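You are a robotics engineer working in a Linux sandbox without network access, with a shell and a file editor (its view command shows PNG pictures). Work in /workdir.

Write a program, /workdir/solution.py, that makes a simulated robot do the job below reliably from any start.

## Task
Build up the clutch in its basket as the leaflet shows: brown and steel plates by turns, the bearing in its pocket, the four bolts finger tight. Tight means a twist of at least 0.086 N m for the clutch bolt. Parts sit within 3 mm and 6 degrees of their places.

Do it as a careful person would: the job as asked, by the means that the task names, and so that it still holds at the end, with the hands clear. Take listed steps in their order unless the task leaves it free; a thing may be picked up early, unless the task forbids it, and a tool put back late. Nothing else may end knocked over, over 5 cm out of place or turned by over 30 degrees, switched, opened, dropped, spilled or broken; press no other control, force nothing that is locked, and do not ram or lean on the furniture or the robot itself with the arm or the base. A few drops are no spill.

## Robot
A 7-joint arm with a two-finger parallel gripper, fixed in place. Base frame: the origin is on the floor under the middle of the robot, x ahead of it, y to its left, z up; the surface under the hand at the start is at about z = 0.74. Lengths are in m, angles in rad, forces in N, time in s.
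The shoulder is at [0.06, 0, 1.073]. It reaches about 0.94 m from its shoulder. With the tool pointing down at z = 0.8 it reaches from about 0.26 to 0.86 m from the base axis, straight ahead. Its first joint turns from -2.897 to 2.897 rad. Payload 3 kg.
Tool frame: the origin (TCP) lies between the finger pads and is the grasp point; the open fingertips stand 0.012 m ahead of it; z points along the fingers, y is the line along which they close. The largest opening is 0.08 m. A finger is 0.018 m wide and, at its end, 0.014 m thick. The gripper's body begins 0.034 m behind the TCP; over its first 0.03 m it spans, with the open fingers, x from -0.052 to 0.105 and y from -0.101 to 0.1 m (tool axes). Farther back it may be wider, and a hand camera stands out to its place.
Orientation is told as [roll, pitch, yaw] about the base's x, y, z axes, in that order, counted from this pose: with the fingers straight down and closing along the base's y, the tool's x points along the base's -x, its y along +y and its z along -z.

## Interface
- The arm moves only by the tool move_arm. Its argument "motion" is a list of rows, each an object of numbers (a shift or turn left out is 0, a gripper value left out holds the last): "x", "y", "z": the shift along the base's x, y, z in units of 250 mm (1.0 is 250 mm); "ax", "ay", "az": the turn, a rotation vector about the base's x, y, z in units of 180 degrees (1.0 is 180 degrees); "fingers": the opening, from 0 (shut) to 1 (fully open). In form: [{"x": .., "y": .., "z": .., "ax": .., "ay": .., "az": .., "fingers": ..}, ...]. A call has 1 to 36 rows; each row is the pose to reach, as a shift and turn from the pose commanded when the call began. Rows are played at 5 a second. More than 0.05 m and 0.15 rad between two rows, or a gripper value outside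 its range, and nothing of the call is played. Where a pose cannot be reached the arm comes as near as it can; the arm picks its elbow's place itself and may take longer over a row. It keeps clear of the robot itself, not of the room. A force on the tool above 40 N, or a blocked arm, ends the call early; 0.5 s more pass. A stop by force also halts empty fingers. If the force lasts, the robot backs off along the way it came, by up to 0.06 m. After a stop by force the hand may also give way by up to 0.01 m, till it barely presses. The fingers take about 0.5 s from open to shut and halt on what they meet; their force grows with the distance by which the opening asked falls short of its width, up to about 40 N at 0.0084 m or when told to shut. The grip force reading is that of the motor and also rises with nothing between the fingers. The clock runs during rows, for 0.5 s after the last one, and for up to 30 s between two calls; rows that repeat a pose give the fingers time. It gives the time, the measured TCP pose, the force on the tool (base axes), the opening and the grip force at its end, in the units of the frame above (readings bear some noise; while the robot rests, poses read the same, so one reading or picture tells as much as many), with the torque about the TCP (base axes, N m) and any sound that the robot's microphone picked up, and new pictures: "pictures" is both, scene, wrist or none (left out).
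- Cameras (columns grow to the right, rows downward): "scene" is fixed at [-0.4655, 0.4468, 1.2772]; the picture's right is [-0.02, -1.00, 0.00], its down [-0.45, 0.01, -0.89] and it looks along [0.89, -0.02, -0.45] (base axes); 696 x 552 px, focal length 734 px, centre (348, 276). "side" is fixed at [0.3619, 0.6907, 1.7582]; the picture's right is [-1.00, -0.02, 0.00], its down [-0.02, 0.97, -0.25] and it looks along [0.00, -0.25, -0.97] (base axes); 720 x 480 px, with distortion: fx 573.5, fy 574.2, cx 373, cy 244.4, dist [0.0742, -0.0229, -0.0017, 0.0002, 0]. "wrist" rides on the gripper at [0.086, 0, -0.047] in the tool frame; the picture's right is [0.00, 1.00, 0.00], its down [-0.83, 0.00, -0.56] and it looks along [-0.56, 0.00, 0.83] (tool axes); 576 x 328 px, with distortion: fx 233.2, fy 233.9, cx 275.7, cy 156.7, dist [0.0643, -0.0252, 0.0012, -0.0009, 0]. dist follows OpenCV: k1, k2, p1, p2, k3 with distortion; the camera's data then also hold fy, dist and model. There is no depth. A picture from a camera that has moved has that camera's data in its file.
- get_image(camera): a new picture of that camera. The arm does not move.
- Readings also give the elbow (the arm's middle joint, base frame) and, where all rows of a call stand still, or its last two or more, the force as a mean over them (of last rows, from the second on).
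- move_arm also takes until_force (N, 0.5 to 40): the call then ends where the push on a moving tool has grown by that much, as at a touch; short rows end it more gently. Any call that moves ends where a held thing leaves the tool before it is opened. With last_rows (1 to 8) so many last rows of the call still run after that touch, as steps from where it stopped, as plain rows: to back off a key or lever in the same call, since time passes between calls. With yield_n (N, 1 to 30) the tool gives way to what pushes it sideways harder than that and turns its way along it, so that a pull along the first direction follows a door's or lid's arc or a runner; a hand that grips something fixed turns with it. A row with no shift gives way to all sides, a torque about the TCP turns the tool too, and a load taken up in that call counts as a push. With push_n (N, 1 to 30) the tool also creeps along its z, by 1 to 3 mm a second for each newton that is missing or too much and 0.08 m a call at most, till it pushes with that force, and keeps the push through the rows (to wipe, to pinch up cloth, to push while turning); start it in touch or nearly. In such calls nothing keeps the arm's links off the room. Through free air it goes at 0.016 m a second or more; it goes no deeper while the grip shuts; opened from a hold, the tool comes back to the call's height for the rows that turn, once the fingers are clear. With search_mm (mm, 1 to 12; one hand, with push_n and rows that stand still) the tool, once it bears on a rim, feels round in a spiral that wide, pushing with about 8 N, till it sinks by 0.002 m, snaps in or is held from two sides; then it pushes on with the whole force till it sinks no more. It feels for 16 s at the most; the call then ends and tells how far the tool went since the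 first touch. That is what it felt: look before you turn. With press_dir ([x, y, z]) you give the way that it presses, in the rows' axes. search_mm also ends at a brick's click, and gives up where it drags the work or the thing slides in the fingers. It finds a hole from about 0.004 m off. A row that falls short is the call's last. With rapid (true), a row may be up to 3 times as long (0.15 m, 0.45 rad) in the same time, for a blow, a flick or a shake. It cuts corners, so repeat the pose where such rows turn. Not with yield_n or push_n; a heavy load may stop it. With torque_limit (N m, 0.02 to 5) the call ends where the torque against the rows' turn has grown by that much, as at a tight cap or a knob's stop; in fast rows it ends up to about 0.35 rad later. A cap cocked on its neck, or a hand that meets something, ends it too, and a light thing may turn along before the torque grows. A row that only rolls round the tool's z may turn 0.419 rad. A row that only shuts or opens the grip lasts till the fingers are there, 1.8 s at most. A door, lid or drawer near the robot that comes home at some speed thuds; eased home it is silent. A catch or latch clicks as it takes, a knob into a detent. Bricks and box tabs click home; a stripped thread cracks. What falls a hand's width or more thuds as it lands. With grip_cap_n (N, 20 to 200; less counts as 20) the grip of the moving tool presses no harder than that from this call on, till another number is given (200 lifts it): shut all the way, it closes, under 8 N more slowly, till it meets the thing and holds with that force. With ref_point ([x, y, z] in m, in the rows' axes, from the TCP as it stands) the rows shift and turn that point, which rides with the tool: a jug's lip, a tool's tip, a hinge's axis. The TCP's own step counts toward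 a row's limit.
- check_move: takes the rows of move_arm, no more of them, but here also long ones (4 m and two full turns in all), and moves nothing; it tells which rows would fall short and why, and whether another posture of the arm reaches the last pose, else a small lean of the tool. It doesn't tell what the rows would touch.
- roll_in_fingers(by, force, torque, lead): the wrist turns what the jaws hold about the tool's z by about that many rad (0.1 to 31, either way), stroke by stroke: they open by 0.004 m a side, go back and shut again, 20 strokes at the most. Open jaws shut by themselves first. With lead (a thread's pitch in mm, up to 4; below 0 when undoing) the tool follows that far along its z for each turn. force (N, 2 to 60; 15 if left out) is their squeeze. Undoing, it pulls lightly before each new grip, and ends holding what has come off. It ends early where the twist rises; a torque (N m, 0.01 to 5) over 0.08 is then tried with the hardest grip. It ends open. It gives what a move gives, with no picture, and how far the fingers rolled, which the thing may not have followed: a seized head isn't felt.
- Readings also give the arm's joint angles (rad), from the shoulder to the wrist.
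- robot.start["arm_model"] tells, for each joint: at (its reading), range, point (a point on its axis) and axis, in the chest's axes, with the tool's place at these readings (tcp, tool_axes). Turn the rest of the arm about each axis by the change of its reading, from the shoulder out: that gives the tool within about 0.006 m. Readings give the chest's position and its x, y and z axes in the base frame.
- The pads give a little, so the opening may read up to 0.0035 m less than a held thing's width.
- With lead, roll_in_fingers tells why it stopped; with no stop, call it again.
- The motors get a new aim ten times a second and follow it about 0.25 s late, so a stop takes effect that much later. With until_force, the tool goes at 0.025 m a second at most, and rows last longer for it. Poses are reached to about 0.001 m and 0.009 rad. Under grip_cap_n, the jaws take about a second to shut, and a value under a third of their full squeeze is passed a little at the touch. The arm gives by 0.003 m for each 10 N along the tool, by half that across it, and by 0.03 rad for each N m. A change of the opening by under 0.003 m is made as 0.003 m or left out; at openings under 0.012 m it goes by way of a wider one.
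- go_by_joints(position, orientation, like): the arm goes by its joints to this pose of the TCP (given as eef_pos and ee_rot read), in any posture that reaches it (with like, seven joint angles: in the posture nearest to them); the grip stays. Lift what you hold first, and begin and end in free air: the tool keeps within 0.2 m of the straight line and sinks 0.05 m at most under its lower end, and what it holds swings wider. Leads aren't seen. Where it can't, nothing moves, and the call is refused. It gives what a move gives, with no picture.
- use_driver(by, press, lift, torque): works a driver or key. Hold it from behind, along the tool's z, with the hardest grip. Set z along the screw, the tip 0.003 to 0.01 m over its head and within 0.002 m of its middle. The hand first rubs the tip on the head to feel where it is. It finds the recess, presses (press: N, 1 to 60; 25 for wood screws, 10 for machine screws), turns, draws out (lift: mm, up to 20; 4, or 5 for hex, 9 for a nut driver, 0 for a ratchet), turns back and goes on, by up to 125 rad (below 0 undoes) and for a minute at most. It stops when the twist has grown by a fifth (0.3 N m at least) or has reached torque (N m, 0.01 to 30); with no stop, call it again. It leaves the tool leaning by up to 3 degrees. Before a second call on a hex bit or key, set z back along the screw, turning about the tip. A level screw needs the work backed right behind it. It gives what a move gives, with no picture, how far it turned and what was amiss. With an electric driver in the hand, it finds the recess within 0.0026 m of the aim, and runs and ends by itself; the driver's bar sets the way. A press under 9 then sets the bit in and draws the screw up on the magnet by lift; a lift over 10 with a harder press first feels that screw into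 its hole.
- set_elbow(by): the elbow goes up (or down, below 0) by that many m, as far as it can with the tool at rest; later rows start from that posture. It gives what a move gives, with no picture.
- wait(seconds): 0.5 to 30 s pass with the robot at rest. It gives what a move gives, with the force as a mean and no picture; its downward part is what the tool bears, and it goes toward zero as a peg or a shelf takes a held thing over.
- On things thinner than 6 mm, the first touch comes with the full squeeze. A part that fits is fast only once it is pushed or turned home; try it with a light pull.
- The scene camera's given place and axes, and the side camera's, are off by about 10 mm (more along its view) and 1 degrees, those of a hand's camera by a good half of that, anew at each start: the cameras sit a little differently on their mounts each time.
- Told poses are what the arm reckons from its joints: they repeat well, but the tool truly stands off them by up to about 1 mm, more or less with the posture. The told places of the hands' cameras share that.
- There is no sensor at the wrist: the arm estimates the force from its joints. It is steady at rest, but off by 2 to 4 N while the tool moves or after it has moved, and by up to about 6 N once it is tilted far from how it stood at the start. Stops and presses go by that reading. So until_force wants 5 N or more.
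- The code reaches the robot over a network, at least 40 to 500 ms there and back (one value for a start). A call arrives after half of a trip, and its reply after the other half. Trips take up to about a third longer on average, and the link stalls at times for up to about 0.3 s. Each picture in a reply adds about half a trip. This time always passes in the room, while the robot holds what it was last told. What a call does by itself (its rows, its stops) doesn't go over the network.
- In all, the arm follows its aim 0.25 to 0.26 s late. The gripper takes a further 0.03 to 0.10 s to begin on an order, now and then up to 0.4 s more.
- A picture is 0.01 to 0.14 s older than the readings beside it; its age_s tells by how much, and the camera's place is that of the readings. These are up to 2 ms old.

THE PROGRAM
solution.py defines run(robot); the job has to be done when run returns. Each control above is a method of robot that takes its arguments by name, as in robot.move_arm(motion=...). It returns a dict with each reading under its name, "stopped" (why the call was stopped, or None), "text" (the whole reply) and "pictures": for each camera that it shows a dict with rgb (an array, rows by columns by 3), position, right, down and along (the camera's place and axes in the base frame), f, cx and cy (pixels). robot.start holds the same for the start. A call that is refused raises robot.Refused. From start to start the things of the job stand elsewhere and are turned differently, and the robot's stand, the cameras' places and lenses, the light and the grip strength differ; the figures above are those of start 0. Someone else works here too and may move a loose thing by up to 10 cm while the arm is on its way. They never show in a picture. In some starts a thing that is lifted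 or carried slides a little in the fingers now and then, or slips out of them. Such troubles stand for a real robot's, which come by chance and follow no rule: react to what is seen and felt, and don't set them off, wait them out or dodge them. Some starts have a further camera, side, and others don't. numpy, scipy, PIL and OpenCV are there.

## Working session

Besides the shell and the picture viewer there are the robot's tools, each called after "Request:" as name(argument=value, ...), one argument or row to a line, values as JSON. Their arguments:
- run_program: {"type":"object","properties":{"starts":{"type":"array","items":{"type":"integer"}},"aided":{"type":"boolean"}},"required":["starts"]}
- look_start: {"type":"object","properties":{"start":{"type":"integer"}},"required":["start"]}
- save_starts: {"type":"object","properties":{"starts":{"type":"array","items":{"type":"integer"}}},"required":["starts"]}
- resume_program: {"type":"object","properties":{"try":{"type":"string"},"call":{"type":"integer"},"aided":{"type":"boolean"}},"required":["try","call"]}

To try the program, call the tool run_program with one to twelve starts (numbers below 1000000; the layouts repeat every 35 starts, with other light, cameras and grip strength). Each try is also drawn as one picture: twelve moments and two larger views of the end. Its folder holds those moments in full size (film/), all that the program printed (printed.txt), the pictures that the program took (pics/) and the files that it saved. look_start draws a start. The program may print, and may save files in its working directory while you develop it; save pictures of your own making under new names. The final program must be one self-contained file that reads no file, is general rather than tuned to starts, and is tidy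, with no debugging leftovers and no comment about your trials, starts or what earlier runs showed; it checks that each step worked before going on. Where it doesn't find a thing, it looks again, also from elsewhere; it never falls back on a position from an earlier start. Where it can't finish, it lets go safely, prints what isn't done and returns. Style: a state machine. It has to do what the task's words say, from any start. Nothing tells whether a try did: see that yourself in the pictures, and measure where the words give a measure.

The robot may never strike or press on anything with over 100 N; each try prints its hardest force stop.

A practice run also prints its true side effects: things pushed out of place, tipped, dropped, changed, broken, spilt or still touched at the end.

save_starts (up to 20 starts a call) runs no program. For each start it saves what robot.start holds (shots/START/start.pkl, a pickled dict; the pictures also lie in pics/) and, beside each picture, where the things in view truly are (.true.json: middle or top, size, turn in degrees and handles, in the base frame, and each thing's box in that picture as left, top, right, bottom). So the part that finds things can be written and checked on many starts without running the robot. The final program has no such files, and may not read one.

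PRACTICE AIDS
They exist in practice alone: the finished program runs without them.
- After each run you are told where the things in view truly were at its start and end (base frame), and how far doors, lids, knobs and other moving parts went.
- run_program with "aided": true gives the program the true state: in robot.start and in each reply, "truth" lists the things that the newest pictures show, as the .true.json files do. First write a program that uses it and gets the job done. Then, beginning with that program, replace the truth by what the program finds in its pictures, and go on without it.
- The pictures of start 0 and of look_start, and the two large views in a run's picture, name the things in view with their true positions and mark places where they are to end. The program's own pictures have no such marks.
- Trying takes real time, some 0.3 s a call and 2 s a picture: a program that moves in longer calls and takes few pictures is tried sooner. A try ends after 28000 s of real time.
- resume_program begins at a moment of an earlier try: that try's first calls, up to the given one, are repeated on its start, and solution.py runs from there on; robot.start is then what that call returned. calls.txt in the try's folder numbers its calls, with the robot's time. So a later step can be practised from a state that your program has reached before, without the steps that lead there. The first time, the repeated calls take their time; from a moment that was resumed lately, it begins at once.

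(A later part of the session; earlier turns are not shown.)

```bash
cd /workdir/dev; cat src/a_geometry.py src/b_shapes.py src/c_parts.py src/e_kinds.py
```

```text
"""Builds up the clutch in its basket, in the order of the leaflet.

The hand camera finds the parts by their colours and measures them by fitting
outline models to the edges in its pictures.  A state machine takes each part
through the same states: find, pick, check the hold, fit, verify.
"""
import contextlib
import itertools
from dataclasses import dataclass, field

import cv2
import numpy as np
from scipy import ndimage
from scipy.optimize import least_squares
from scipy.spatial.transform import Rotation

MM = 0.001
DEG = np.pi / 180
X, Y, Z = np.eye(3)


# ---------------------------------------------------------------- geometry

def turn(vector):
    return Rotation.from_rotvec(vector).as_matrix()


def turn_vector(matrix):
    return Rotation.from_matrix(matrix).as_rotvec()


def length(vector):
    return np.linalg.norm(vector, axis=-1)


def unit(vector):
    return vector / np.maximum(length(vector), 1e-12)[..., None]


def wrap(angle, period=2 * np.pi):
    return (angle + period / 2) % period - period / 2


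def heading(vector):
    return np.arctan2(vector[1], vector[0])


def level(angle):
    """Level unit vector(s) with the given heading."""
    return np.stack([np.cos(angle), np.sin(angle), np.zeros_like(angle)], axis=-1)


def angle_between(a, b):
    return np.arctan2(length(np.cross(a, b)), np.dot(a, b))


def swing(a, b):
    """The shortest rotation that takes direction a to direction b."""
    return turn(unit(np.cross(a, b)) * angle_between(a, b))


def apart(a, b):
    """Distance as seen from above."""
    return length((np.asarray(a) - b)[..., :2])


class Pose:
    """A rigid placement.  pose @ pose chains them, pose(points) places points."""

    def __init__(self, p=(0, 0, 0), R=np.eye(3)):
        self.p = np.array(p, float)
        self.R = np.array(R, float)

    def __matmul__(self, other):
        return Pose(self(other.p), self.R @ other.R)

    def __call__(self, points):
        return np.asarray(points) @ self.R.T + self.p

    def inverse(self):
        return Pose(-self.R.T @ self.p, self.R.T)

    def shifted(self, shift):
        return Pose(self.p + shift, self.R)

    def nudged(self, step):
        return Pose(self.p + step[:3], turn(step[3:]) @ self.R)

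    def spun(self, angle):
        """Turned about its own z axis."""
        return Pose(self.p, self.R @ turn(Z * angle))

    def step_from(self, other):
        return np.r_[self.p - other.p, turn_vector(self.R @ other.R.T)]

    @property
    def axis(self):
        return self.R[:, 2]

    @property
    def yaw(self):
        return heading(self.R[:, 0])

    @property
    def tilt(self):
        return angle_between(self.axis, Z)


def flat_pose(p, yaw=0.0):
    return Pose(p, turn(Z * yaw))


def hand_turn(yaw, lean=0.0):
    """Tool axes: fingers down, the camera facing `yaw`; lean > 0 raises the camera."""
    return turn(Z * yaw) @ np.diag([-1.0, 1.0, -1.0]) @ turn(Y * lean)


class Solid:
    """A convex body, as the planes that bound it."""

    def __init__(self, normals, offsets):
        self.normals, self.offsets = np.asarray(normals, float), np.asarray(offsets, float)

    def placed(self, pose):
        normals = self.normals @ pose.R.T
        return Solid(normals, self.offsets + normals @ pose.p)

    def distance(self, points):
        """A lower bound of the points' distance; negative inside."""
        return (points @ self.normals.T - self.offsets).max(axis=-1)

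    def hides(self, points, eye):
        height = points @ self.normals.T - self.offsets + 0.3 * MM
        rate = (eye - points) @ self.normals.T
        crossing = -height / np.where(np.abs(rate) < 1e-12, 1e-12, rate)
        enter = np.where(rate < 0, crossing, 0).max(axis=1)
        leave = np.where(rate >= 0, crossing, 1).min(axis=1)
        return np.maximum(enter, 0) < leave


def prism(radius, bottom, top, centre=(0, 0, 0), sides=16):
    normals = level(np.arange(sides) * 2 * np.pi / sides)
    return Solid(np.vstack([normals, Z, -Z]), np.r_[radius + normals @ centre, top, -bottom])


def block(low, high):
    return Solid(np.vstack([np.eye(3), -np.eye(3)]), np.r_[high, -np.array(low)])


def arc(radius, centre=(0, 0, 0), start=0.0, end=2 * np.pi, count=24):
    """Points and outward normals of an arc; it runs clockwise round a hole."""
    radial = level(start + (end - start) * (np.arange(count) + 0.5) / count)
    return np.stack([centre + radius * radial, np.sign(end - start) * radial], axis=1)


def hole(radius, centre=(0, 0, 0), count=16):
    return arc(radius, centre, 2 * np.pi, 0.0, count)


def line(a, b, count=4):
    """Points and outward normals of a straight edge that has the body on its left."""
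    a, b = np.r_[a, 0], np.r_[b, 0]
    points = a + np.outer((np.arange(count) + 1) / (count + 1), b - a)
    return np.stack([points, np.tile(unit(np.cross(b - a, Z)), (count, 1))], axis=1)


def mirrored(*curves):
    curve = np.concatenate(curves)
    return np.concatenate([curve, curve * [1, -1, 1]])


def repeated(times, *curves):
    curve = np.concatenate(curves)
    return np.concatenate([curve @ turn(Z * 2 * np.pi * k / times).T for k in range(times)])


class Shape:
    """The edges of a thing in its own axes.

    rims are (curve, height, facing): edges between a side and a face that looks
    up (1) or down (-1).  barrels are (centre, radius, bottom, top): cylinders,
    whose outline depends on where they are seen from.  solids hide edges.
    Without creases, only the silhouette counts.
    """

    def __init__(self, rims, barrels=(), solids=(), creases=True):
        self.points = np.concatenate([curve[:, 0] + Z * z for curve, z, _ in rims])
        self.sides = np.concatenate([curve[:, 1] for curve, _, _ in rims])
        self.faces = np.concatenate([np.tile(Z * up, (len(curve), 1)) for curve, _, up in rims])
        self.barrels, self.solids, self.creases = barrels, solids, creases

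    def outline(self, eye):
        """Edge points seen from `eye`, their tangents, and their way out of the body."""
        side_seen = np.sum((eye - self.points) * self.sides, axis=1) > 0
        face_seen = np.sum((eye - self.points) * self.faces, axis=1) > 0
        seen = side_seen | face_seen if self.creases else side_seen ^ face_seen
        points, tangents = [self.points[seen]], [np.cross(Z, self.sides[seen])]
        outward = [((self.sides + self.faces) * (side_seen ^ face_seen)[:, None])[seen]]
        for centre, radius, bottom, top in self.barrels:
            if apart(eye, centre) > radius:
                spread = np.arccos(radius / apart(eye, centre))
                for radial in level(heading(eye - centre) + np.array([-spread, spread])):
                    heights = np.linspace(bottom, top, 10)[1:-1]
                    points.append(centre + radius * radial + np.outer(heights, Z))
                    tangents.append(np.tile(Z, (len(heights), 1)))
                    outward.append(np.tile(radial, (len(heights), 1)))
        points, tangents, outward = map(np.concatenate, (points, tangents, outward))
        seen = np.ones(len(points), bool)
        for solid in self.solids:
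            seen &= ~solid.hides(points, eye)
            if not self.creases:
                seen &= ~solid.hides(points, 2 * points - eye)
        return points[seen], tangents[seen], outward[seen]


# ------------------------------------------------------- the clutch's parts

POSTS = 25 * MM * level((45 + 90 * np.arange(4)) * DEG)
POST_RADIUS, POST_TOP = 5 * MM, 78.4 * MM
WALL_TOP, BEARING_TOP = 50 * MM, 85 * MM
BASE_HALF = 61.7 * MM
BOLT_TIP, BOLT_FLANGE, BOLT_TOP = -12.3 * MM, 1.5 * MM, 10.5 * MM   # from under the flange
ORIGIN = np.zeros(3)


def basket_shape():
    sides = repeated(4, mirrored(line((BASE_HALF, 20 * MM), (BASE_HALF, BASE_HALF), 10)))
    heads = repeated(4, arc(3.8 * MM, (54 * MM, 54 * MM, 0), count=8))
    walls = repeated(8, arc(51.1 * MM, start=12.5 * DEG, end=32.5 * DEG, count=7))
    tops = repeated(4, arc(POST_RADIUS, POSTS[0], count=14), hole(3.03 * MM, POSTS[0], 12))
    wall = block((0.0445, -0.0115, 0.02), (0.0495, 0.0115, 0.0495))
    solids = [prism(0.058, 0.008, 0.018), prism(0.0495, 0.018, 0.021), prism(0.031, 0.02, 0.04)]
    solids += [prism(4.5 * MM, 0.04, POST_TOP, post, 8) for post in POSTS]
    solids += [wall.placed(flat_pose(ORIGIN, (22.5 + 45 * k) * DEG)) for k in range(8)]
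    rims = [(sides, 7.5 * MM, 1), (heads, 11.2 * MM, 1), (walls, WALL_TOP, 1),
            (walls, 19 * MM, -1), (tops, POST_TOP, 1)]
    return Shape(rims, [(post, POST_RADIUS, 0.052, POST_TOP) for post in POSTS], solids)


def brown_plate_shape():
    return Shape([(repeated(
        8, arc(45.8 * MM, start=11 * DEG, end=34 * DEG, count=6),
        arc(33.4 * MM, start=45 * DEG, end=0, count=7),
        line((51.4 * MM, -6.9 * MM), (51.4 * MM, 6.9 * MM)),
        mirrored(line((46 * MM, -6.9 * MM), (51 * MM, -6.9 * MM), 3))), 0, 1)])


def steel_plate_shape():
    return Shape([(repeated(
        8, arc(45 * MM, end=45 * DEG, count=9),
        arc(33.7 * MM, start=35.5 * DEG, end=9.5 * DEG, count=5),
        line((30.2 * MM, 3.65 * MM), (30.2 * MM, -3.65 * MM), 3),
        mirrored(line((30.3 * MM, -3.65 * MM), (32.8 * MM, -3.65 * MM), 3))), 0, 1)])


def pressure_plate_shape():
    face = np.r_[arc(45.2 * MM, count=60), repeated(4, hole(5.5 * MM, POSTS[0]))]
    boss = np.r_[arc(12 * MM), hole(7 * MM)]
    return Shape([(face, 0, 1), (boss, 13.1 * MM, 1)], solids=[prism(11.3 * MM, 0, 13 * MM)])


def lifter_shape():
    end = 24.9 * MM * X
    arm = np.r_[arc(9.6 * MM, end, -90 * DEG, 90 * DEG, 10), hole(5.4 * MM, end, 12),
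                mirrored(line((16 * MM, -9.6 * MM), (25 * MM, -9.6 * MM), 3))]
    face = repeated(4, arm @ turn(Z * 45 * DEG).T, arc(17.6 * MM, start=-0.2, end=0.2, count=3))
    return Shape([(np.r_[face, hole(13.2 * MM)], 0, 1), (hole(8.7 * MM), -4.2 * MM, 1)])


def bearing_shape():
    return Shape([(np.r_[arc(12.8 * MM), hole(10.7 * MM, count=24), arc(7.5 * MM, count=16),
                         hole(4.7 * MM)], 0, 1)])


def spring_shape():
    outer, inner = arc(8.2 * MM), hole(6.2 * MM)
    rims = [(np.r_[outer, inner], 11 * MM * up, up) for up in (1, -1)]
    return Shape(rims, [(ORIGIN, 8.27 * MM, -12 * MM, 12 * MM)], [prism(7.8 * MM, -0.011, 0.011)])


def bolt_shape():
    head, flange, shank = 6.6 * MM, 7.5 * MM, 2.9 * MM
    rims = [(arc(head), BOLT_TOP, 1), (arc(flange), BOLT_FLANGE - 0.5 * MM, 1),
            (arc(flange), 0, -1), (arc(2.3 * MM, count=12), BOLT_TIP, -1)]
    barrels = [(ORIGIN, head, BOLT_FLANGE, BOLT_TOP), (ORIGIN, shank, BOLT_TIP, 0)]
    solids = [prism(radius - 0.2 * MM, low, high) for _, radius, low, high in barrels]
    return Shape(rims, barrels, solids + [prism(flange - 0.3 * MM, 0, BOLT_FLANGE)], creases=False)


BASKET = basket_shape()
BASKET_FOOT = [block((-0.062, -0.062, -1), (0.062, 0.062, 0.008)), prism(0.0595, -1, 0.0195),
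               *(prism(4.5 * MM, -1, 0.0115, 3.055 * post, 6) for post in POSTS)]
BASKET_BULK = [*BASKET_FOOT, prism(0.052, -1, WALL_TOP), prism(0.035, -1, 0.09)]


# ---------------------------------------------------------- kinds of parts

@dataclass(eq=False)
class Kind:
    """How a kind of part looks and how it is held.  Heights count from its shape's origin."""
    name: str
    shape: Shape
    colour: object     # of the ring that it shows from above
    symmetry: int      # how many of its turns are alike; 0 if it is round
    quality: float     # the least with which a fit counts as this part
    inner: float       # radii of that ring
    radius: float
    foot: float        # how far down it reaches
    tips: float        # the height of the fingertips that hold it
    width: float       # the opening at which they meet it
    room: float        # the opening with which they pass it

    @property
    def ring(self):
        """Whether it is held from inside."""
        return self.room < self.width

    @property
    def shut(self):
        """The opening to ask for in order to hold it."""
        return self.width + 8 * MM if self.ring else 0

    @property
    def slender(self):
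        """Whether it can lie on its side."""
        return self.radius < 10 * MM

    @property
    def body_colour(self):
        """The colour that tells its outline from other edges, if it has such a one."""
        return self.colour if self.slender else None


def kind_of_part(*traits, **sizes):
    return Kind(*traits, **{name: size * MM for name, size in sizes.items()})


BROWN = kind_of_part("brown plate", brown_plate_shape(), Colours.brown, 8, 0.5,
                     inner=33.4, radius=45.8, foot=3, tips=-5.5, width=41.1, room=31)
STEEL = kind_of_part("steel plate", steel_plate_shape(), Colours.grey, 8, 0.56,
                     inner=33, radius=45, foot=2, tips=-5.5, width=34.6, room=26)
PRESSURE = kind_of_part("pressure plate", pressure_plate_shape(), Colours.grey, 4, 0.56,
                        inner=0, radius=45, foot=5, tips=6, width=23, room=34)
SPRING = kind_of_part("spring", spring_shape(), Colours.red, 0, 0.4,
                      inner=0, radius=8.3, foot=12, tips=3, width=15.8, room=25)
LIFTER = kind_of_part("lifter plate", lifter_shape(), Colours.gold, 4, 0.5,
                      inner=0, radius=33, foot=6, tips=-5, width=42.9, room=54)
BEARING = kind_of_part("bearing", bearing_shape(), Colours.grey, 0, 0.5,
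                       inner=0, radius=13, foot=10, tips=-4.5, width=24.7, room=34)
BOLT = kind_of_part("bolt", bolt_shape(), Colours.black, 0, 0.32,
                    inner=0, radius=7, foot=12.3, tips=6.5, width=11.5, room=22)


@dataclass(eq=False)
class Seat:
    """Where a part goes, in the basket's axes."""
    kind: Kind
    place: np.ndarray    # of its origin
    guided: float        # from this height down it is guided and may be let go
    floor: float         # the fingers have to stay above this

    @property
    def obstacles(self):
        return [*BASKET_FOOT, prism(0.052, -1, min(self.floor, WALL_TOP)),
                prism(0.035, -1, self.floor), *(prism(POST_RADIUS, -1, POST_TOP, p, 8) for p in POSTS)]


def seat_for(kind, height, guided, floor, post=ORIGIN):
    return Seat(kind, post + Z * height * MM, guided * MM, floor * MM)


SEATS = [    # in the leaflet's order
    *(seat_for(STEEL if k % 2 else BROWN, 29.6 + 2.5 * k - 0.5 * (k % 2), 52, 43) for k in range(7)),
    seat_for(PRESSURE, 49.4, 77, 50),
    *(seat_for(SPRING, 61.3, 83, 62.3, post) for post in POSTS),
    seat_for(LIFTER, 79, 81.5, 62.3),
    seat_for(BEARING, 85, 87, 78.5),
    *(seat_for(BOLT, 78.4, 87, 84.5, post) for post in POSTS[[0, 2, 1, 3]])]
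BORE = seat_for(BOLT, 85, 94.5, 89)      # the bearing's bore, in which a bolt is stood upright
```

```bash
cd /workdir/dev; cat src/f_arm.py src/g_bench.py
```

```text
# ------------------------------------------------------------------ moving

SHOULDER = np.array([0.06, 0.0, 1.073])
UPPER_ARM, FOREARM, FOREARM_SET, ARM_REACH = 0.327, 0.393, 12 * DEG, 0.712
WRIST_BEHIND, WRIST_ASIDE = 0.207, 0.088
TWIST_RANGE = -108 * DEG, 198 * DEG     # of the hand's yaw against the arm's heading
MAX_ROWS = 36
OPEN = 0.08
TOUCH = 8.0                             # N


class Setback(Exception):
    """A step did not work; the state machine decides how to go on."""


def box_points(*spans, gap=12 * MM):
    axes = [np.linspace(a, b, int(np.ceil(abs(b - a) / gap)) + 1) for a, b in spans]
    return np.array(list(itertools.product(*axes)))


HAND_BODY = np.vstack([
    box_points((-0.022, 0.022), (-0.102, 0.102), (-0.035, -0.035)),
    box_points((-0.03, 0.03), (-0.104, 0.104), (-0.07, -0.12), gap=0.03),
    box_points((-0.052, -0.052), (-0.02, 0.02), (-0.052, -0.09), gap=0.02),
    box_points((0.098, 0.098), (-0.017, 0.017), (-0.046, -0.046)),
    box_points((0.078, 0.115), (-0.017, 0.017), (-0.062, -0.085), gap=0.02),
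    *(arc(0.055, Z * z, count=12)[:, 0] for z in (-0.13, -0.18, -0.23, -0.28))])


def finger_points(opening):
    points = []
    for side in (-1, 1):
        sections = finger_sections(opening, side)
        shares = np.linspace(0, 1, 4)
        weights = np.array([np.kron([1 - u, u], [1 - v, v]) for u in shares for v in shares])
        for a, b in zip(sections, sections[1:]):
            points += [weights @ (a + share * (b - a)) for share in (0, 0.33, 0.67)]
    return np.vstack(points)


def bearing_of(point):
    """The heading of the arm when it reaches for a point."""
    return heading(point - SHOULDER)


def twist_of(pose):
    """The hand's yaw against the arm's heading, counted as the last joint has to turn it."""
    upright = swing(pose.axis, -Z) @ pose.R
    middle = np.mean(TWIST_RANGE)
    return wrap(heading(-upright[:, 0]) - bearing_of(pose.p) - middle) + middle


def within_reach(pose, spare=0.0):
    """Whether the arm can take a pose; with reach to spare, its wrist is also well bent."""
    flange = pose.p - WRIST_BEHIND * pose.axis - SHOULDER
    wrist = flange - WRIST_ASIDE * unit(flange - (flange @ pose.axis) * pose.axis)
    span = length(wrist)
    if not (0.22 + 3 * spare < span < ARM_REACH - spare and TWIST_RANGE[0] < twist_of(pose) < TWIST_RANGE[1]):
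        return False
    dip = FOREARM_SET - np.arcsin(wrist[2] / span) \
        + np.arccos((FOREARM ** 2 + span ** 2 - UPPER_ARM ** 2) / (2 * FOREARM * span))
    _, sideways, up = pose.axis @ turn(Z * heading(wrist)) @ turn(Y * dip)
    if spare:
        return np.hypot(sideways, up) > 0.25 and up < 0.3 * abs(sideways)
    return up < 0.3 * abs(sideways) + 0.25


def route(start, goal):
    """Poses on the straight way to a goal, turning the way that the last joint allows."""
    twists = np.array([twist_of(start), twist_of(goal)])
    yaws = twists + np.unwrap([bearing_of(start.p), bearing_of(goal.p)])
    leans = np.array([turn_vector(swing(-Z, pose.axis)) for pose in (start, goal)])
    sweep = np.hypot(yaws[1] - yaws[0], length(leans[1] - leans[0]))
    count = int(np.ceil(max(sweep / 0.13, length(goal.p - start.p) / 0.025, 1)))
    blends = [np.array([1 - k / count, k / count]) for k in range(1, count + 1)]
    return [Pose(w @ [start.p, goal.p], turn(w @ leans) @ hand_turn(w @ yaws)) for w in blends]


def pieces(start, goal, step):
    """Poses on the straight way to a goal, `step` apart at most."""
    whole = goal.step_from(start)
    count = int(np.ceil(max(length(whole[:3]) / step, length(whole[3:]) / 0.13, 1) - 1e-6))
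    return [start.nudged(whole * k / count) for k in range(1, count + 1)]


def rows_through(start, poses):
    """Poses as rows of a call, whose turns go on past half a turn without a jump."""
    rows, turned = [], np.zeros(3)
    for pose in poses:
        shift, short = np.split(pose.step_from(start), 2)
        turned = min(short, short - 2 * np.pi * unit(short), key=lambda way: length(way - turned))
        values = np.r_[shift / 0.25, turned / np.pi].tolist()
        rows.append(dict(zip(("x", "y", "z", "ax", "ay", "az"), values)))
    return rows


class Arm:
    """The robot's controls in terms of poses.  `aim` is what was asked, `pose` what is read."""

    def __init__(self, robot):
        self.robot = robot
        self.note(robot.start)
        self.aim = self.pose
        camera = robot.start["pictures"]["wrist"]
        axes = Rotation.from_matrix(np.transpose([camera[k] for k in ("right", "down", "along")]))
        self.mount = self.pose.inverse() @ Pose(camera["position"], axes.as_matrix())

    def note(self, reply):
        self.reply = reply
        turned = Rotation.from_euler("xyz", reply["ee_rot"]).as_matrix()
        self.pose = Pose(reply["eef_pos"], turned @ hand_turn(0))
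        self.force = np.array(reply["ft_force"])
        self.opening = reply["gripper_width"]
        return reply

    def call(self, control, **arguments):
        """Uses a control that leaves the arm where it sees fit."""
        self.note(getattr(self.robot, control)(**arguments))
        self.aim = self.pose
        return self.reply

    def can_follow(self, poses):
        sparse = poses[::-len(poses) // MAX_ROWS][::-1]
        try:
            reply = self.robot.check_move(motion=rows_through(self.aim, sparse))
        except self.robot.Refused:
            return False
        return "would fall short" not in reply

    def play(self, poses, opening=None, **options):
        """Plays poses as rows; tells why it stopped early, if it did."""
        while poses:
            rows = rows_through(self.aim, poses[:MAX_ROWS])
            if opening is not None:
                rows = [dict(row, fingers=float(np.clip(opening / OPEN, 0, 1))) for row in rows]
            self.note(self.robot.move_arm(motion=rows, **options))
            self.aim, poses = poses[len(rows) - 1], poses[len(rows):]
            if self.reply["stopped"]:
                self.aim = self.pose
                return self.reply["stopped"]
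        return None

    def move(self, goal, step=0.04, rest=0, **options):
        return self.play(pieces(self.aim, goal, step) + [goal] * rest, **options)

    def set_fingers(self, opening, **options):
        return self.play([self.aim] * 2, opening, **options)

    def roll(self, angle, opening, **options):
        """Sets the fingers and then turns the hand about its own axis."""
        angles = np.linspace(0, angle, int(np.ceil(abs(angle) / 0.38)) + 1)
        return self.play([self.aim.spun(a) for a in (*angles, angle)], opening, **options)

    def settle_at(self, goal):
        """Gets as close to a pose as the motors' steps of 1 mm and half a degree allow."""
        grain = np.repeat([MM, 0.5 * DEG], 3)
        for _ in range(3):
            steps = goal.step_from(self.pose) / grain
            if np.abs(steps).max() < 0.62:
                break
            if self.move(self.aim.nudged(np.round(steps) * grain), rest=3):
                raise Setback(f"the hand met something: {self.reply['stopped']}")

    def feel_for_hole(self):
        """Presses down lightly and feels round till what is held sinks in."""
        self.play([self.aim] * 3, push_n=8, search_mm=3, press_dir=[0, 0, -1])
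        self.aim = self.pose

    def view(self, in_hand=False):
        """A picture of the hand camera, in the room's axes or in the tool's."""
        picture = self.robot.get_image(camera="wrist")["pictures"]["wrist"]
        return View(picture, Pose() if in_hand else self.pose, self.opening, self.mount)


# --------------------------------------------------------------- the bench

BENCH_HALF = 0.3                   # of the area around the basket that holds the parts
CLUTTER = 27 * MM                  # no rack or loose part stands higher
BOLT_RACK_TOP = 15.5 * MM
NO_POINTS = np.zeros((0, 3))
CALIBRATION_VIEWS = [(0.2, 0, 0), (0.15, -90, 0), (0.15, 0, 0), (0.16, 0, -0.3),   # distance,
                     (0.15, 90, 0), (0.125, 90, 0.55), (0.15, 180, 0)]             # twist, lean


class Bench:
    """What is known of the work place.  Its axes are the basket's, x away from the robot."""

    def __init__(self, basket):
        self.overview, self.views = [], []     # pictures of all of it, and the latest ones
        self.front, self.back = -BENCH_HALF, 0.19
        self.place(basket)

    def place(self, basket):
        self.basket, self.height = basket, basket.p[2]
        self.bulk = [solid.placed(basket) for solid in BASKET_BULK]
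        self.covers = [solid.placed(basket) for solid in BASKET.solids]

    def holds(self, points):
        x, y, _ = np.moveaxis(self.basket.inverse()(points), -1, 0)
        return (x > self.front + 0.006) & (x < self.back - 0.004) & (np.abs(y) < BENCH_HALF)

    def distance(self, points, solids=None):
        """How far points are from the basket and from the leaflet that leans at the back."""
        x, _, z = np.moveaxis(self.basket.inverse()(points), -1, 0)
        from_leaflet = (self.back - x) * np.cos(20 * DEG) + z * np.sin(20 * DEG)
        return np.min([from_leaflet] + [s.distance(points) for s in solids or self.bulk], axis=0)

    def clearance(self, points):
        """How far points are from everything that stands or may stand on the bench."""
        return np.minimum(self.distance(points), points[..., 2] - self.height - CLUTTER)

    def emptiness(self, points, views=None):
        """How surely points lie in free air: a picture shows bench or a low rack behind them."""
        over_racks = points[..., 2] > self.height + BOLT_RACK_TOP + 1.5 * MM
        looks = [view.colours_at(points) for view in views or self.overview + self.views]
        return np.max([seen * np.maximum(colours.green(), colours.wood() * over_racks)
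                       for colours, seen in looks], axis=0)

    def find_ends(self):
        """Where the bare bench ends: at its edge in front and at the leaflet behind."""
        plan = Plan(self.basket, BENCH_HALF, 0.15, 2 * MM)
        x, bare = plan.local[:, 0, 0], self.emptiness(plan.points).mean(axis=1) > 0.25
        ends = ~bare & (np.abs(x) > 0.1)
        self.front, self.back = x[ends & (x < 0)].max(initial=x[0]), x[ends & (x > 0)].min(initial=x[-1])


class Pilot:
    """Takes the hand across the bench, clear of everything on it, and looks at things."""

    def __init__(self, arm, bench):
        self.arm, self.bench = arm, bench
        self.load = NO_POINTS     # points of what is held, in tool axes

    def bulk(self, opening):
        return np.vstack([HAND_BODY, finger_points(opening)[::3], self.load])

    def overfly(self, way, points):
        """Raises the poses of a way as far as they need; None if that is not enough."""
        lifts = np.arange(0, 0.13, 0.008)
        heights = []
        for pose in way:
            clear = self.bench.clearance(pose(points) + lifts[:, None, None] * Z).min(axis=1) > 0.008
            if not clear.any():
                return None
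            heights.append(pose.p[2] + lifts[clear.argmax()])
        rows = np.arange(len(way))
        fall = 0.015 * np.maximum(np.abs(rows - rows[:, None]) - 2, 0)
        heights = np.max(heights - fall, axis=1)
        return [Pose([*pose.p[:2], z], pose.R) for pose, z in zip(way, heights)]

    def path_to(self, goal, opening, drop=0.0):
        """Up, across and down to a goal: straight, or else turning over the bench's middle.

        From the goal, the arm has to be able to go further down by `drop`.
        """
        start, points = self.arm.aim, self.bulk(max(opening, self.arm.opening))
        middle = self.bench.basket([-0.04, self.bench.basket.inverse()(goal.p)[1] / 2, 0.14])
        turning = [Pose(middle, turn(Z * (bearing_of(middle) - bearing_of(end.p)))
                        @ swing(end.axis, -Z) @ end.R) for end in (start, goal)]
        for stops in ([start, goal], [start, *turning, goal]):
            way = [start] + [pose for a, b in zip(stops, stops[1:]) for pose in route(a, b)]
            way = self.overfly(way, points)
            if way is not None:
                stops = [start, *way, goal]
                path = [pose for a, b in zip(stops, stops[1:]) if length(b.step_from(a)) > 1e-6
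                        for pose in pieces(a, b, 0.04)] or [goal]
                if self.arm.can_follow(path + [goal.shifted(-Z * drop)]):
                    return path
        return None

    def follow(self, path, opening):
        if self.arm.play(path + path[-1:] * 3, opening):
            raise Setback(f"the arm was stopped on its way: {self.arm.reply['stopped']}")
        self.arm.aim = self.arm.pose

    def approach(self, goal, drop, opening=None):
        """Goes to `drop` above a pose, with the fingers as given or unchanged."""
        path = self.path_to(goal.shifted(Z * drop), opening or 0, drop)
        if path is None:
            raise Setback("no clear way leads to where the hand has to go")
        self.follow(path, opening)

    def lower(self, drop):
        """Goes straight down till it touches something; tells how far short it stopped."""
        goal = self.arm.aim.shifted(-Z * drop)
        self.arm.move(goal, 3 * MM, rest=2, until_force=TOUCH)
        return self.arm.pose.p[2] - goal.p[2]

    def rise(self, lift):
        if self.arm.move(self.arm.aim.shifted(Z * lift), 0.01, rest=1):
            raise Setback(f"the hand was stopped on its way up: {self.arm.reply['stopped']}")

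    def withdraw(self):
        """Goes straight up till the hand is free to open and to move off."""
        free = self.overfly([self.arm.pose], self.bulk(OPEN))
        self.rise(max(free[0].p[2] - self.arm.pose.p[2], 0.015) if free else 0.1)

    def straighten(self):
        """Brings the arm back to its usual posture if its shoulder has wound itself round."""
        if abs(self.arm.reply["joint angles"][2]) > 1.4:
            middle = bearing_of(self.bench.basket.p)
            high = Pose(SHOULDER + 0.42 * level(middle), hand_turn(middle))
            self.approach(high, 0.0)
            self.arm.call("go_by_joints", position=high.p.tolist(), orientation=[0.0, 0.0, middle],
                          like=[middle, *self.arm.robot.start["joint angles"][1:6], 0.0])

    def viewpoints(self, target, distance, others, steep):
        """Poses that show a target, the best first: near, and unlike the other views."""
        mount, now, points = self.arm.mount, self.arm.aim, self.bulk(OPEN)
        choices = []
        for twist, lean, far in itertools.product(np.arange(-90, 181, 45) * DEG, (0, 0.3, 0.55),
                                                  (1, 1.25, 1.5)):
            R = hand_turn(bearing_of(target) + twist, lean)
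            pose = Pose(target - R @ mount(Z * distance * far), R)
            camera = pose @ mount
            if within_reach(pose, 0.005) and self.bench.clearance(pose(points)).min() > 0.01:
                likeness = [angle_between(camera.axis, unit(target - v.camera.p)) for v in others]
                hidden = any(s.hides(target[None], camera.p)[0] for s in self.bench.bulk
                             if s.distance(target) > 0)
                cost = (0.15 * abs(twist_of(pose) - twist_of(now)) + 2 * (far - 1) + 3 * hidden
                        + (1.5 * (0.55 - lean) if steep else 0.3 * lean)
                        + 2 * max(0.75 - min(likeness, default=1), 0))
                choices.append((cost, pose))
        return [pose for _, pose in sorted(choices, key=lambda choice: choice[0])]

    def look(self, target, distance=0.14, others=(), steep=False):
        for pose in self.viewpoints(target, distance, others, steep)[:12]:
            path = self.path_to(pose, OPEN)
            if path is not None:
                self.follow(path, OPEN)
                return self.snap()
        raise Setback("no viewpoint is within reach")

    def snap(self):
        view = self.arm.view()
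        self.bench.views = self.bench.views[-7:] + [view]
        return view

    def survey(self, closely):
        """Takes pictures of the whole bench, from other sides than the last time."""
        rows, distance = ((-0.16, -0.03, 0.1), 0.18) if closely else ((-0.13, 0.09), 0.23)
        across = np.linspace(1, -1, 4) * 0.22 if closely else np.linspace(1, -1, 3) * 0.18
        stations = [(x, y * (-1) ** k, 0) for k, x in enumerate(rows) for y in across]
        self.bench.overview = [self.look(point, distance, self.bench.overview, steep=True)
                               for point in self.bench.basket(stations)]
        self.bench.views = []
        self.bench.find_ends()


def spot_basket(arm, height):
    """Yields likely poses of the basket, from the first picture and then from other places."""
    view = View(arm.robot.start["pictures"]["wrist"], arm.pose, arm.opening, arm.mount)
    first = bearing_of(arm.pose.p)
    for offset, reach in itertools.product((0, 0.4, -0.4, 0.8, -0.8), (0.55, 0.68)):
        score, basket = find_basket(view, height)
        if score > 0.15:
            quarters = np.round((bearing_of(basket.p) - basket.yaw) / (90 * DEG))
            yield basket.spun(quarters * 90 * DEG)
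        place = [*SHOULDER[:2], height + 0.3] + reach * level(first + offset)
        goal = Pose(place, hand_turn(first + offset))
        arm.move(Pose([*arm.aim.p[:2], place[2]], arm.aim.R))
        arm.play(route(arm.aim, goal) + [goal] * 3)
        view = arm.view()


def measure_basket(arm, basket):
    """The basket's exact pose, which also calibrates the camera; None if it is not there."""
    told, views, fits = arm.mount, [], []
    for tried, (distance, twist, lean) in enumerate(CALIBRATION_VIEWS):
        if tried - len(views) > 2:
            arm.mount = told
            return None
        R = hand_turn(bearing_of(basket.p) + twist * DEG, lean)
        goal = Pose(basket(Z * 0.035) - R @ arm.mount(Z * distance), R)
        arm.play(route(arm.aim, goal) + [goal] * 3, OPEN)
        view = arm.view()
        depths, reach = ((-12, 0, 12), 36) if len(views) < 3 else ((0,), 12)
        guesses = [slide_onto_edges(view, BASKET, basket.shifted(view.camera.axis * depth * MM), reach)
                   for depth in depths]
        fit = best_fit([view], BASKET, guesses, spread(6, 6, 1, 2), (7, 5, 3, 2, 1.5))
        if fit.quality > 0.35:
            views, fits = views + [view], fits + [fit]
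            arm.mount, basket = solve_mount(views, fits, arm.mount, basket, told)
    return basket
```

```bash
cd /workdir/dev; cat src/h_find.py src/i_grasp.py; cat lg.sh log.py
```

```text
# ----------------------------------------------------------- finding parts

RAIL_TOP, RAIL_INNER, RAIL_OUTER, RACK_FLOOR = 10 * MM, 23 * MM, 29 * MM, 3.5 * MM


def spot(bench, views, kind, around=None):
    """The places at which the views show the colour of a kind, the likeliest first."""
    centre, half = (bench.basket.p, BENCH_HALF) if around is None else (around, kind.radius + 0.04)
    scores = []
    for height in (7 * MM, 21 * MM) if kind is BOLT else (10 * MM,):
        plan = Plan(Pose([*centre[:2], bench.height + height], bench.basket.R), half, half, 1.5 * MM)
        radii = length(plan.grid(kind.radius + 0.012, kind.radius + 0.012))
        beyond = np.maximum(kind.inner - radii, radii - kind.radius)
        face, border = beyond <= 0, (beyond > 2 * MM) & (beyond < 10 * MM)
        total, weight = 0, 1e-3
        for view in views:
            colours, seen = view.colours_at(plan.points)
            seen &= apart(plan.points, bench.basket.p) > 0.058
            likeness, ground = kind.colour(colours), np.maximum(colours.green(), colours.wood())
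            trust = plan.means(1, seen, face) ** 4 * unit(view.camera.p - plan.points)[..., 2] ** 6
            total += trust * (plan.means(likeness, seen, face) - plan.means(likeness, seen, border)) \
                * plan.means(0.3 + 0.7 * ground, seen, border)
            weight += trust
        scores.append(total / weight * bench.holds(plan.points))
    score = np.max(scores, axis=0)
    peaks = score == ndimage.maximum_filter(score, int(1.2 * kind.radius / plan.cell) + 5)
    peaks &= (score > 0.12) & (apart(plan.points, bench.basket.p) > 0.063)
    return list(plan.points[peaks][np.argsort(-score[peaks])])


def on_its_side(place, towards, rise=0.0):
    """A slender part whose top points `towards` a heading and whose foot rises by an angle."""
    return Pose(place, turn(Z * towards) @ turn(Y * (np.pi / 2 + rise)))


def postures(kind, ground):
    """The poses in which a part may rest around a point of the bench, and their doubt."""
    headings = np.arange(12) * 30 * DEG
    if kind is BOLT:
        lying = [on_its_side(ground + Z * 7.4 * MM - level(h) * 4.5 * MM, h, 11 * DEG)
                 for h in headings]
        return [(lying, spread(3, 0.1, 0.3, 15)),
                ([Pose(ground + Z * BOLT_RACK_TOP)], spread(3, 0.5, 1, 1)),
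                ([pose.shifted(Z * 4 * MM) for pose in lying], spread(3, 3, 10, 15))]
    if kind is SPRING:
        lying = [on_its_side(ground + Z * kind.radius, h) for h in headings[:6]]
        return [(lying, spread(3, 0.5, 1, 15)),
                ([Pose(ground + Z * kind.foot)], spread(3, 0.3, 0.3, 1))]
    yaws = np.arange(0, 2 * np.pi / kind.symmetry, 15 * DEG) if kind.symmetry else [0]
    flat = [flat_pose(ground + Z * (kind.foot + height), yaw)
            for yaw in yaws for height in (0, RAIL_TOP)]
    tilt = np.arctan(RAIL_TOP / (1.4 * kind.radius))
    tilted = [Pose(ground + Z * (kind.foot + 0.7 * RAIL_TOP), turn(level(h) * tilt) @ turn(Z * yaw))
              for yaw in yaws for h in headings[::2]]
    return [(flat, spread(3, 0.7, 0.4, 8)), (tilted, spread(3, 3, 5, 8))]


def measure(bench, views, kind, place):
    """The fit of the part that the views show near a place; None if there is none."""
    places = [p for p in spot(bench, views, kind, place) if apart(p, place) < 0.02]
    if not places:
        return None
    options, best = dict(covers=bench.covers, colour=kind.body_colour), None
    for guesses, doubt in postures(kind, np.r_[places[0][:2], bench.height]):
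        rough = best_fit(views, kind.shape, guesses, doubt, (7, 4, 2.5), **options)
        fit = fit_shape(views, kind.shape, rough.pose, doubt, (3, 2, 1.5), **options)
        if best is None or fit.quality > best.quality + 0.04:
            best = fit
    print(f"   measure {kind.name} q {best.quality:.2f} at {bench.basket.inverse()(best.pose.p) * 1e3} tilt {best.pose.tilt / DEG:.1f}")  #DEV
    return best if best.quality > kind.quality else None


def sight(bench, kind, count):
    """The poses of up to `count` parts that the overview shows, the nearest first."""
    fits = []
    for place in spot(bench, bench.overview, kind)[:7]:
        showing = [view for view in bench.overview if view.shows(view.project(place[None]))[0]]
        showing.sort(key=lambda view: length(view.camera.p - place))
        fit = measure(bench, showing[:2], kind, place) if showing else None
        if fit is not None and all(apart(fit.pose.p, other.pose.p) > kind.radius for other in fits):
            fits.append(fit)
    best = sorted(fits, key=lambda fit: -fit.quality)[:count]
    return sorted((fit.pose for fit in best), key=lambda pose: apart(pose.p, SHOULDER))


def measure_hold(view, kind, hold):
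    """The fit of a held part in tool axes; it may have slid or turned between the pads."""
    doubt = np.array([1.5 * MM, 0.7 * MM, 1.5 * MM, 1 * DEG, 2.5 * DEG, 1.5 * DEG])
    slid = [hold.nudged(np.array([x * MM, 0, z * MM, 0, pitch * DEG, 0]))
            for x, z, pitch in itertools.product((-5, 0, 5), (-2, 2, 6), (-10, 0, 10))]
    same, other = (best_fit([view], kind.shape, guesses, doubt, colour=kind.body_colour)
                   for guesses in ([hold], slid))
    print(f"   hold same {same.quality:.2f} n {same.count} other {other.quality:.2f} n {other.count} {other.pose.step_from(hold) * 1e3}")  #DEV
    return other if other.quality > same.quality + 0.12 else same


def height_over_seat(bench, views, seat):
    """How far above its seat the views show a part; None if they do not show it there."""
    kind, seated = seat.kind, bench.basket @ flat_pose(seat.place)
    guesses = [seated.shifted(Z * z * MM) for z in np.arange(-5, 16)]
    fit = best_fit(views, kind.shape, guesses, spread(0.5, 0.5, 0.3, 0.5), (2, 1.5),
                   bench.covers[3:] if kind.ring else (), Colours.red if kind is SPRING else None)
    print(f"   seated q {fit.quality:.2f} n {fit.count} off {fit.pose.step_from(seated) * 1e3}")  #DEV
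    return fit.pose.p[2] - seated.p[2] if fit.quality > 0.7 * kind.quality else None


def find_rack(bench, views, part):
    """The rails and the floor of the rack under a plate, as solids; none if it lies on none."""
    plan = Plan(flat_pose([*part.p[:2], bench.height + RAIL_TOP]), 0.12, 0.12, 1.5 * MM)
    points, evidence = part.inverse()(plan.points), 0
    for view in views:
        ray = part.inverse()(view.camera.p) - points
        behind_plate = np.abs(length(points - ray * points[..., 2:] / ray[..., 2:]) - 0.0395) < 0.0075
        colours, seen = view.colours_at(plan.points)
        bare = np.maximum(colours.green(), colours.black()) * (1 - colours.wood())
        evidence += (colours.wood() - colours.brown() - 2 * bare) * (seen & ~behind_plate) / len(views)
    patch, best = plan.grid(0.06, 0.06), (0.1, None)
    for yaw in np.arange(0, 180, 3) * DEG:
        along, across, _ = np.moveaxis(np.abs(patch @ turn(Z * yaw)), -1, 0)
        inside = ramp(along, 0.046, 0.044) * ramp(across - RAIL_OUTER, MM, -MM)
        score = plan.means(evidence, np.ones_like(evidence), inside)
        score *= (length(plan.local) < 0.075) & (np.abs(plan.local @ level(yaw + np.pi / 2)) < 0.06)
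        if score.max() > best[0]:
            best = score.max(), flat_pose(plan.points.reshape(-1, 3)[score.argmax()] - Z * RAIL_TOP, yaw)
    if best[1] is None:
        return []
    print(f"   rack {best[0]:.2f} at {bench.basket.inverse()(best[1].p) * 1e3} yaw {wrap(best[1].yaw - bench.basket.yaw, np.pi) / DEG:.0f}")  #DEV
    spans = [(-RAIL_OUTER, -RAIL_INNER, RAIL_TOP), (RAIL_INNER, RAIL_OUTER, RAIL_TOP),
             (-RAIL_OUTER, RAIL_OUTER, RACK_FLOOR)]
    return [block((-1, a, -1), (1, b, top)).placed(best[1]) for a, b, top in spans]


# ---------------------------------------------------------------- planning

LEANS = np.array([0, 10, -10, 20, -20, 30, 38, 45, 52]) * DEG
DETOUR = 3.0       # the cost of putting a part down and taking it anew


@dataclass
class Grasp:
    hold: Pose         # the part's pose in tool axes
    room: float        # the opening on the way in
    cost: float
    final: bool        # whether it is exact enough to set the part in


def pinch(point, yaw, lean, depth):
    """The hand whose pads meet at a point, with their lowest corner `depth` under it."""
    slant, side, R = max(abs(lean), 1e-3), 1 if lean >= 0 else -1, hand_turn(yaw, lean)
    near = -depth * np.tan(slant)
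    far = min(depth / np.tan(slant), FINGER_WIDTH / np.cos(slant) + near)
    corner = point - depth * Z + side * level(yaw) * (near + far) / 2
    return Pose(corner - R @ [-side * FINGER_WIDTH / 2, 0, FINGERTIP], R)


def upright_grasps(kind):
    """Grasps from above, on a part that stands or lies flat."""
    turns = 4 if kind is LIFTER else 16 if kind.ring else 24
    for k, lean, rise in itertools.product(range(turns), LEANS, (0, 1.5, 3)):
        yaw, aligned = 2 * np.pi * k / turns, k * kind.symmetry % turns == 0
        for short in (0,) if lean < 35 * DEG else (0, 5, 10, 15) if kind.ring else (0, 3):
            point = Z * (kind.tips + (rise + 4) * MM) + level(yaw) * short * MM
            cost = 2 * abs(lean) + 0.3 * rise ** 2 + 0.3 * short + 0.5 * (not aligned)
            final = not kind.ring or (aligned and lean == 0)
            yield Grasp(pinch(point, yaw, lean, 4 * MM).inverse(), kind.room, cost, final)


def lying_grasps(kind, part, ground):
    """Grasps on a slender part that lies on its side: to stand it up, or only to move it."""
    towards, points = heading(part.axis), part(kind.shape.points)
    thick = part(Z * (5 * MM if kind is BOLT else 0))
    for rise in (0, 2.5):
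        depth = thick[2] - ground - (1.5 + rise) * MM
        for lean in (-12 * DEG, -20 * DEG):
            tool = pinch(part(Z * 7.5 * MM), towards + np.pi, lean, depth)
            yield Grasp(tool.inverse() @ part, kind.room, abs(lean) + 0.4 * rise, True)
        for k, lean, shift in itertools.product(range(24), LEANS[:7], (0, 4, -4, 7, -7)):
            yaw = towards + k * 15 * DEG
            closing = level(yaw + np.pi / 2)
            extent = (points - thick) @ closing
            point = thick + closing * (extent.max() + extent.min()) / 2 + level(yaw) * shift * MM
            cost = abs(lean) + 0.4 * rise + 0.025 * shift ** 2 + abs(np.sin(k * 30 * DEG)) \
                + 0.5 * abs(np.sin(k * 15 * DEG))
            yield Grasp(pinch(point, yaw, lean, depth).inverse() @ part, np.ptp(extent) + 6 * MM,
                        cost, False)


def obstruction(bench, tool, opening, views, rack=None):
    """The cost of what may be in the way of the hand; infinite where something surely is."""
    body, fingers = tool(HAND_BODY), tool(finger_points(opening))
    if min(body[:, 2].min() - 0.01, fingers[:, 2].min() - 0.6 * MM) < bench.height \
            or min(bench.distance(body).min() - 3 * MM, bench.distance(fingers).min()) < 1.2 * MM:
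        return np.inf
    body, fingers = (points[points[:, 2] < bench.height + CLUTTER] for points in (body, fingers))
    doubt = np.sum(1 - bench.emptiness(body[None])) * 3 if len(body) else 0
    if len(fingers):
        unseen = 1 - bench.emptiness(fingers[None], views)[0]
        if rack is not None:
            gap = np.min([np.ones(len(fingers))] + [s.distance(fingers) for s in rack], axis=0)
            unseen *= np.clip(1 - gap / (1.5 * MM), 0, 3)
        doubt += np.sum(unseen)
    return 5 * doubt / (doubt + 4) + doubt / 20


def twist_cost(tool):
    """Prefers the middle of the last joint's range, and a level hand that comes from the right."""
    twist, lean = twist_of(tool), angle_between(tool.axis, -Z)
    if lean < 65 * DEG:
        return 0.1 * abs(twist - 45 * DEG) + 0.5 * (not within_reach(tool, 8 * MM))
    return abs(twist + 80 * DEG) if twist < -45 * DEG or lean < 82 * DEG else np.inf


def plan_release(bench, seats, hold, opening):
    """The cheapest way to set a held part in: cost, seat, and its pose when it is let go."""
    choices, points = [], np.vstack([HAND_BODY, finger_points(opening)])
    for rank, seat in enumerate(seats):
        turns = seat.kind.symmetry or 24
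        for k in range(turns):
            part = bench.basket @ flat_pose(seat.place, 2 * np.pi * k / turns)
            tool = part @ hold.inverse()
            threaded = seat.kind is BOLT and seat is not BORE
            if within_reach(tool) and not (threaded and angle_between(tool.axis, -Z) > 5 * DEG):
                choices.append((twist_cost(tool) + 0.5 * rank, seat, part, tool))
    best = np.inf, None, None
    for cost, seat, part, tool in sorted(choices, key=lambda choice: choice[0]):
        if cost >= best[0]:
            break
        solids = [solid.placed(bench.basket) for solid in seat.obstacles]
        for lift in np.arange(0, seat.guided - seat.place[2] - MM, MM):
            placed = tool(points) + Z * lift
            gap = min(bench.distance(placed, solids).min(), placed[:, 2].min() - bench.height - 0.022)
            if gap > MM:
                beside = min(solid.distance(placed).min() for solid in solids[-len(POSTS):])
                total = cost + 0.03 * lift / MM + 0.2 * max(3 - beside / MM, 0)
                if total < best[0]:
                    best = total, seat, part.shifted(Z * lift)
                break
    return best


def plan_grasp(bench, views, kind, part, seats, avoid):
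    """The cheapest grasp on a part that is unlike those to avoid; None if there is none."""
    if part.tilt < 45 * DEG:
        grasps = list(upright_grasps(kind))
    else:
        grasps = list(lying_grasps(kind, part, bench.height))
    choices = []
    for grasp in grasps:
        tool = part @ grasp.hold.inverse()
        if within_reach(tool):
            tried = sum(length(tool.step_from(other) / spread(10, 10, 15, 15)) < 1 for other in avoid)
            cost = grasp.cost + twist_cost(tool) + 1.5 * tried + DETOUR * (not grasp.final)
            choices.append((cost, grasp, tool))
    rack = find_rack(bench, views, part) if kind.ring else None
    least, best = np.inf, None
    for cost, grasp, tool in sorted(choices, key=lambda choice: choice[0]):
        if cost >= least:
            break
        openings = (grasp.room, kind.width) if kind.ring else (grasp.room,)
        if kind is not PRESSURE:
            cost += max(obstruction(bench, tool, opening, views, rack) for opening in openings)
        elif obstruction(bench, tool, grasp.room, views) == np.inf:
            continue
        if grasp.final and cost < least:
            fitting = plan_release(bench, seats, grasp.hold, max(openings))[0]
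            grasp.final = fitting < np.inf
            cost += fitting if grasp.final else DETOUR
        if cost < least:
            least, best = cost, grasp
    if best is not None:  #DEV
        tool = part @ best.hold.inverse()  #DEV
        print(f"   grasp cost {least:.2f} own {best.cost:.2f} final {best.final} twist {twist_of(tool) / DEG:.0f} lean {angle_between(tool.axis, -Z) / DEG:.0f} r {apart(tool.p, SHOULDER) * 1e3:.0f} yaw {wrap(heading(-tool.R[:, 0]) - bench.basket.yaw) / DEG:.0f} room {best.room * 1e3:.0f} obstruction {obstruction(bench, tool, best.room, views, rack):.2f} tips {(tool(finger_points(best.room))[:, 2].min() - bench.height) * 1e3:.1f}")  #DEV
    return best


def free_places(bench, radius):
    """Points of the bench with nothing around them, in easy reach; the best first."""
    plan = Plan(bench.basket, 0.2, 0.2, 3 * MM)
    layers = [bench.emptiness(plan.points + Z * height * MM) for height in (2, 7, 12, 20)]
    bare = ndimage.median_filter(np.min(layers, axis=0), 3) > 0.5
    room = ndimage.distance_transform_edt(np.pad(bare, 1))[1:-1, 1:-1] * plan.cell - radius
    score = np.minimum(room, 0.03) - np.maximum(apart(plan.points, SHOULDER) - 0.68, 0) \
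        + 0.2 * np.minimum(length(plan.local), 0.14)
    peaks = (score == ndimage.maximum_filter(score, 9)) & (room > 0)
    return plan.points[peaks][np.argsort(-score[peaks])][:8]


def plan_put_down(bench, kind, part, grasp, rests):
    """A pose in which to put a part down so that it is easy to take; None if there is none.

    Where parts of its kind were taken from above, there is room for it too.
    """
    lying = part.tilt > 45 * DEG
    if lying:
        places = [Pose([*p[:2], part.p[2]], part.R) for p in free_places(bench, 0.02)]
    else:
        height = bench.height + kind.foot
        places = sorted(rests, key=lambda rest: rest.tilt) \
            + [flat_pose([*p[:2], height]) for p in free_places(bench, kind.radius + 0.008)]
    least, best = np.inf, None
    for rank, place in enumerate(places):
        for angle in np.arange(24 if lying else 8) * (15 if lying else 45) * DEG:
            pose = Pose(place.p, turn(Z * angle) @ place.R) if lying else place.spun(angle)
            tool = pose @ grasp.hold.inverse()
            again = pinch(pose.p, heading(pose.axis) + np.pi, -12 * DEG, 5 * MM) if lying else tool
            cost = 0.4 * rank + twist_cost(tool) + 3 * twist_cost(again)
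            if cost < least and all(within_reach(hand) and bench.distance(hand(HAND_BODY)).min() > 0.01
                                    for hand in (tool, again)):
                least, best = cost, pose
    return best
#!/bin/bash
# lg.sh RUN : condensed log
r=$(ls -d /workdir/runs/$1* | awk '{print length, $0}' | sort -n | head -1 | cut -d' ' -f2)
grep -v -E '^   \[(t|view) ' $r/log.txt | grep -v -E '^(choose|examine|carry|check_hold|set_in|verify) t' | sed 's/  */ /g'
import pickle, time, traceback
LOG = []; T0 = time.time()
_out = open('log.txt', 'w')
say = print
def print(*a):
    say(*a, file=_out); _out.flush()
    if str(a[0]).startswith(('Setback', 'Not done', 'The ')): say(*a, '(t %.0f)' % JOB.arm.reply['t'])
_view, _play = Arm.view, Arm.play
def _logged_view(self, in_hand=False):
    r = self.robot.get_image(camera="wrist")
    picture = r["pictures"]["wrist"]
    LOG.append(dict(picture, p=self.pose.p, R=self.pose.R, w=self.opening, truth=r.get('truth'), q=self.reply['joint angles'], t=self.reply['t'], mount=(self.mount.p, self.mount.R)))
    print('   [view %d]' % (len(LOG) - 1))
    return View(picture, Pose() if in_hand else self.pose, self.opening, self.mount)
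def _logged_play(self, poses, opening=None, **options):
    stop = _play(self, poses, opening, **options)
    r = self.reply
    print('   [t %.1f real %.0f n%d p %s err %s F %s w %.1f g %.0f %s %s]' % (r['t'], time.time() - T0, len(poses), np.round(self.pose.p * 1e3, 1), np.round(self.pose.step_from(poses[-1]) * 1e3, 1), r['ft_force'] + r['ft_torque'][2:], self.opening * 1e3, r['grasp_force'], stop or '', {k: v for k, v in r.items() if k not in KEYS and k != 'mean force'} or ''))
    return stop
KEYS = {'stopped', 'text', 't', 'eef_pos', 'ee_rot', 'ft_force', 'ft_torque', 'gripper_width', 'grasp_force', 'joint angles', 'elbow', 'chest position', 'chest axes', 'pictures', 'truth', "joints allow a turn about the tool's z of", 'arm_model'}
Arm.view, Arm.play = _logged_view, _logged_play
np.set_printoptions(suppress=True, linewidth=200, precision=2)
def dump(extra=None):
    pickle.dump(dict(views=LOG, extra=extra), open('log.pkl', 'wb'))
def run(robot):
    global JOB
    JOB = job = Job(robot)
    t0 = time.time()
    try:
        job.run()
    except Exception:
        print(traceback.format_exc()); say(traceback.format_exc()[-600:])
    finally:
        print('real time %.0f' % (time.time() - t0))
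        dump(job.bench and (job.bench.basket.p, job.bench.basket.yaw, job.arm.mount.p, job.arm.mount.R))
```

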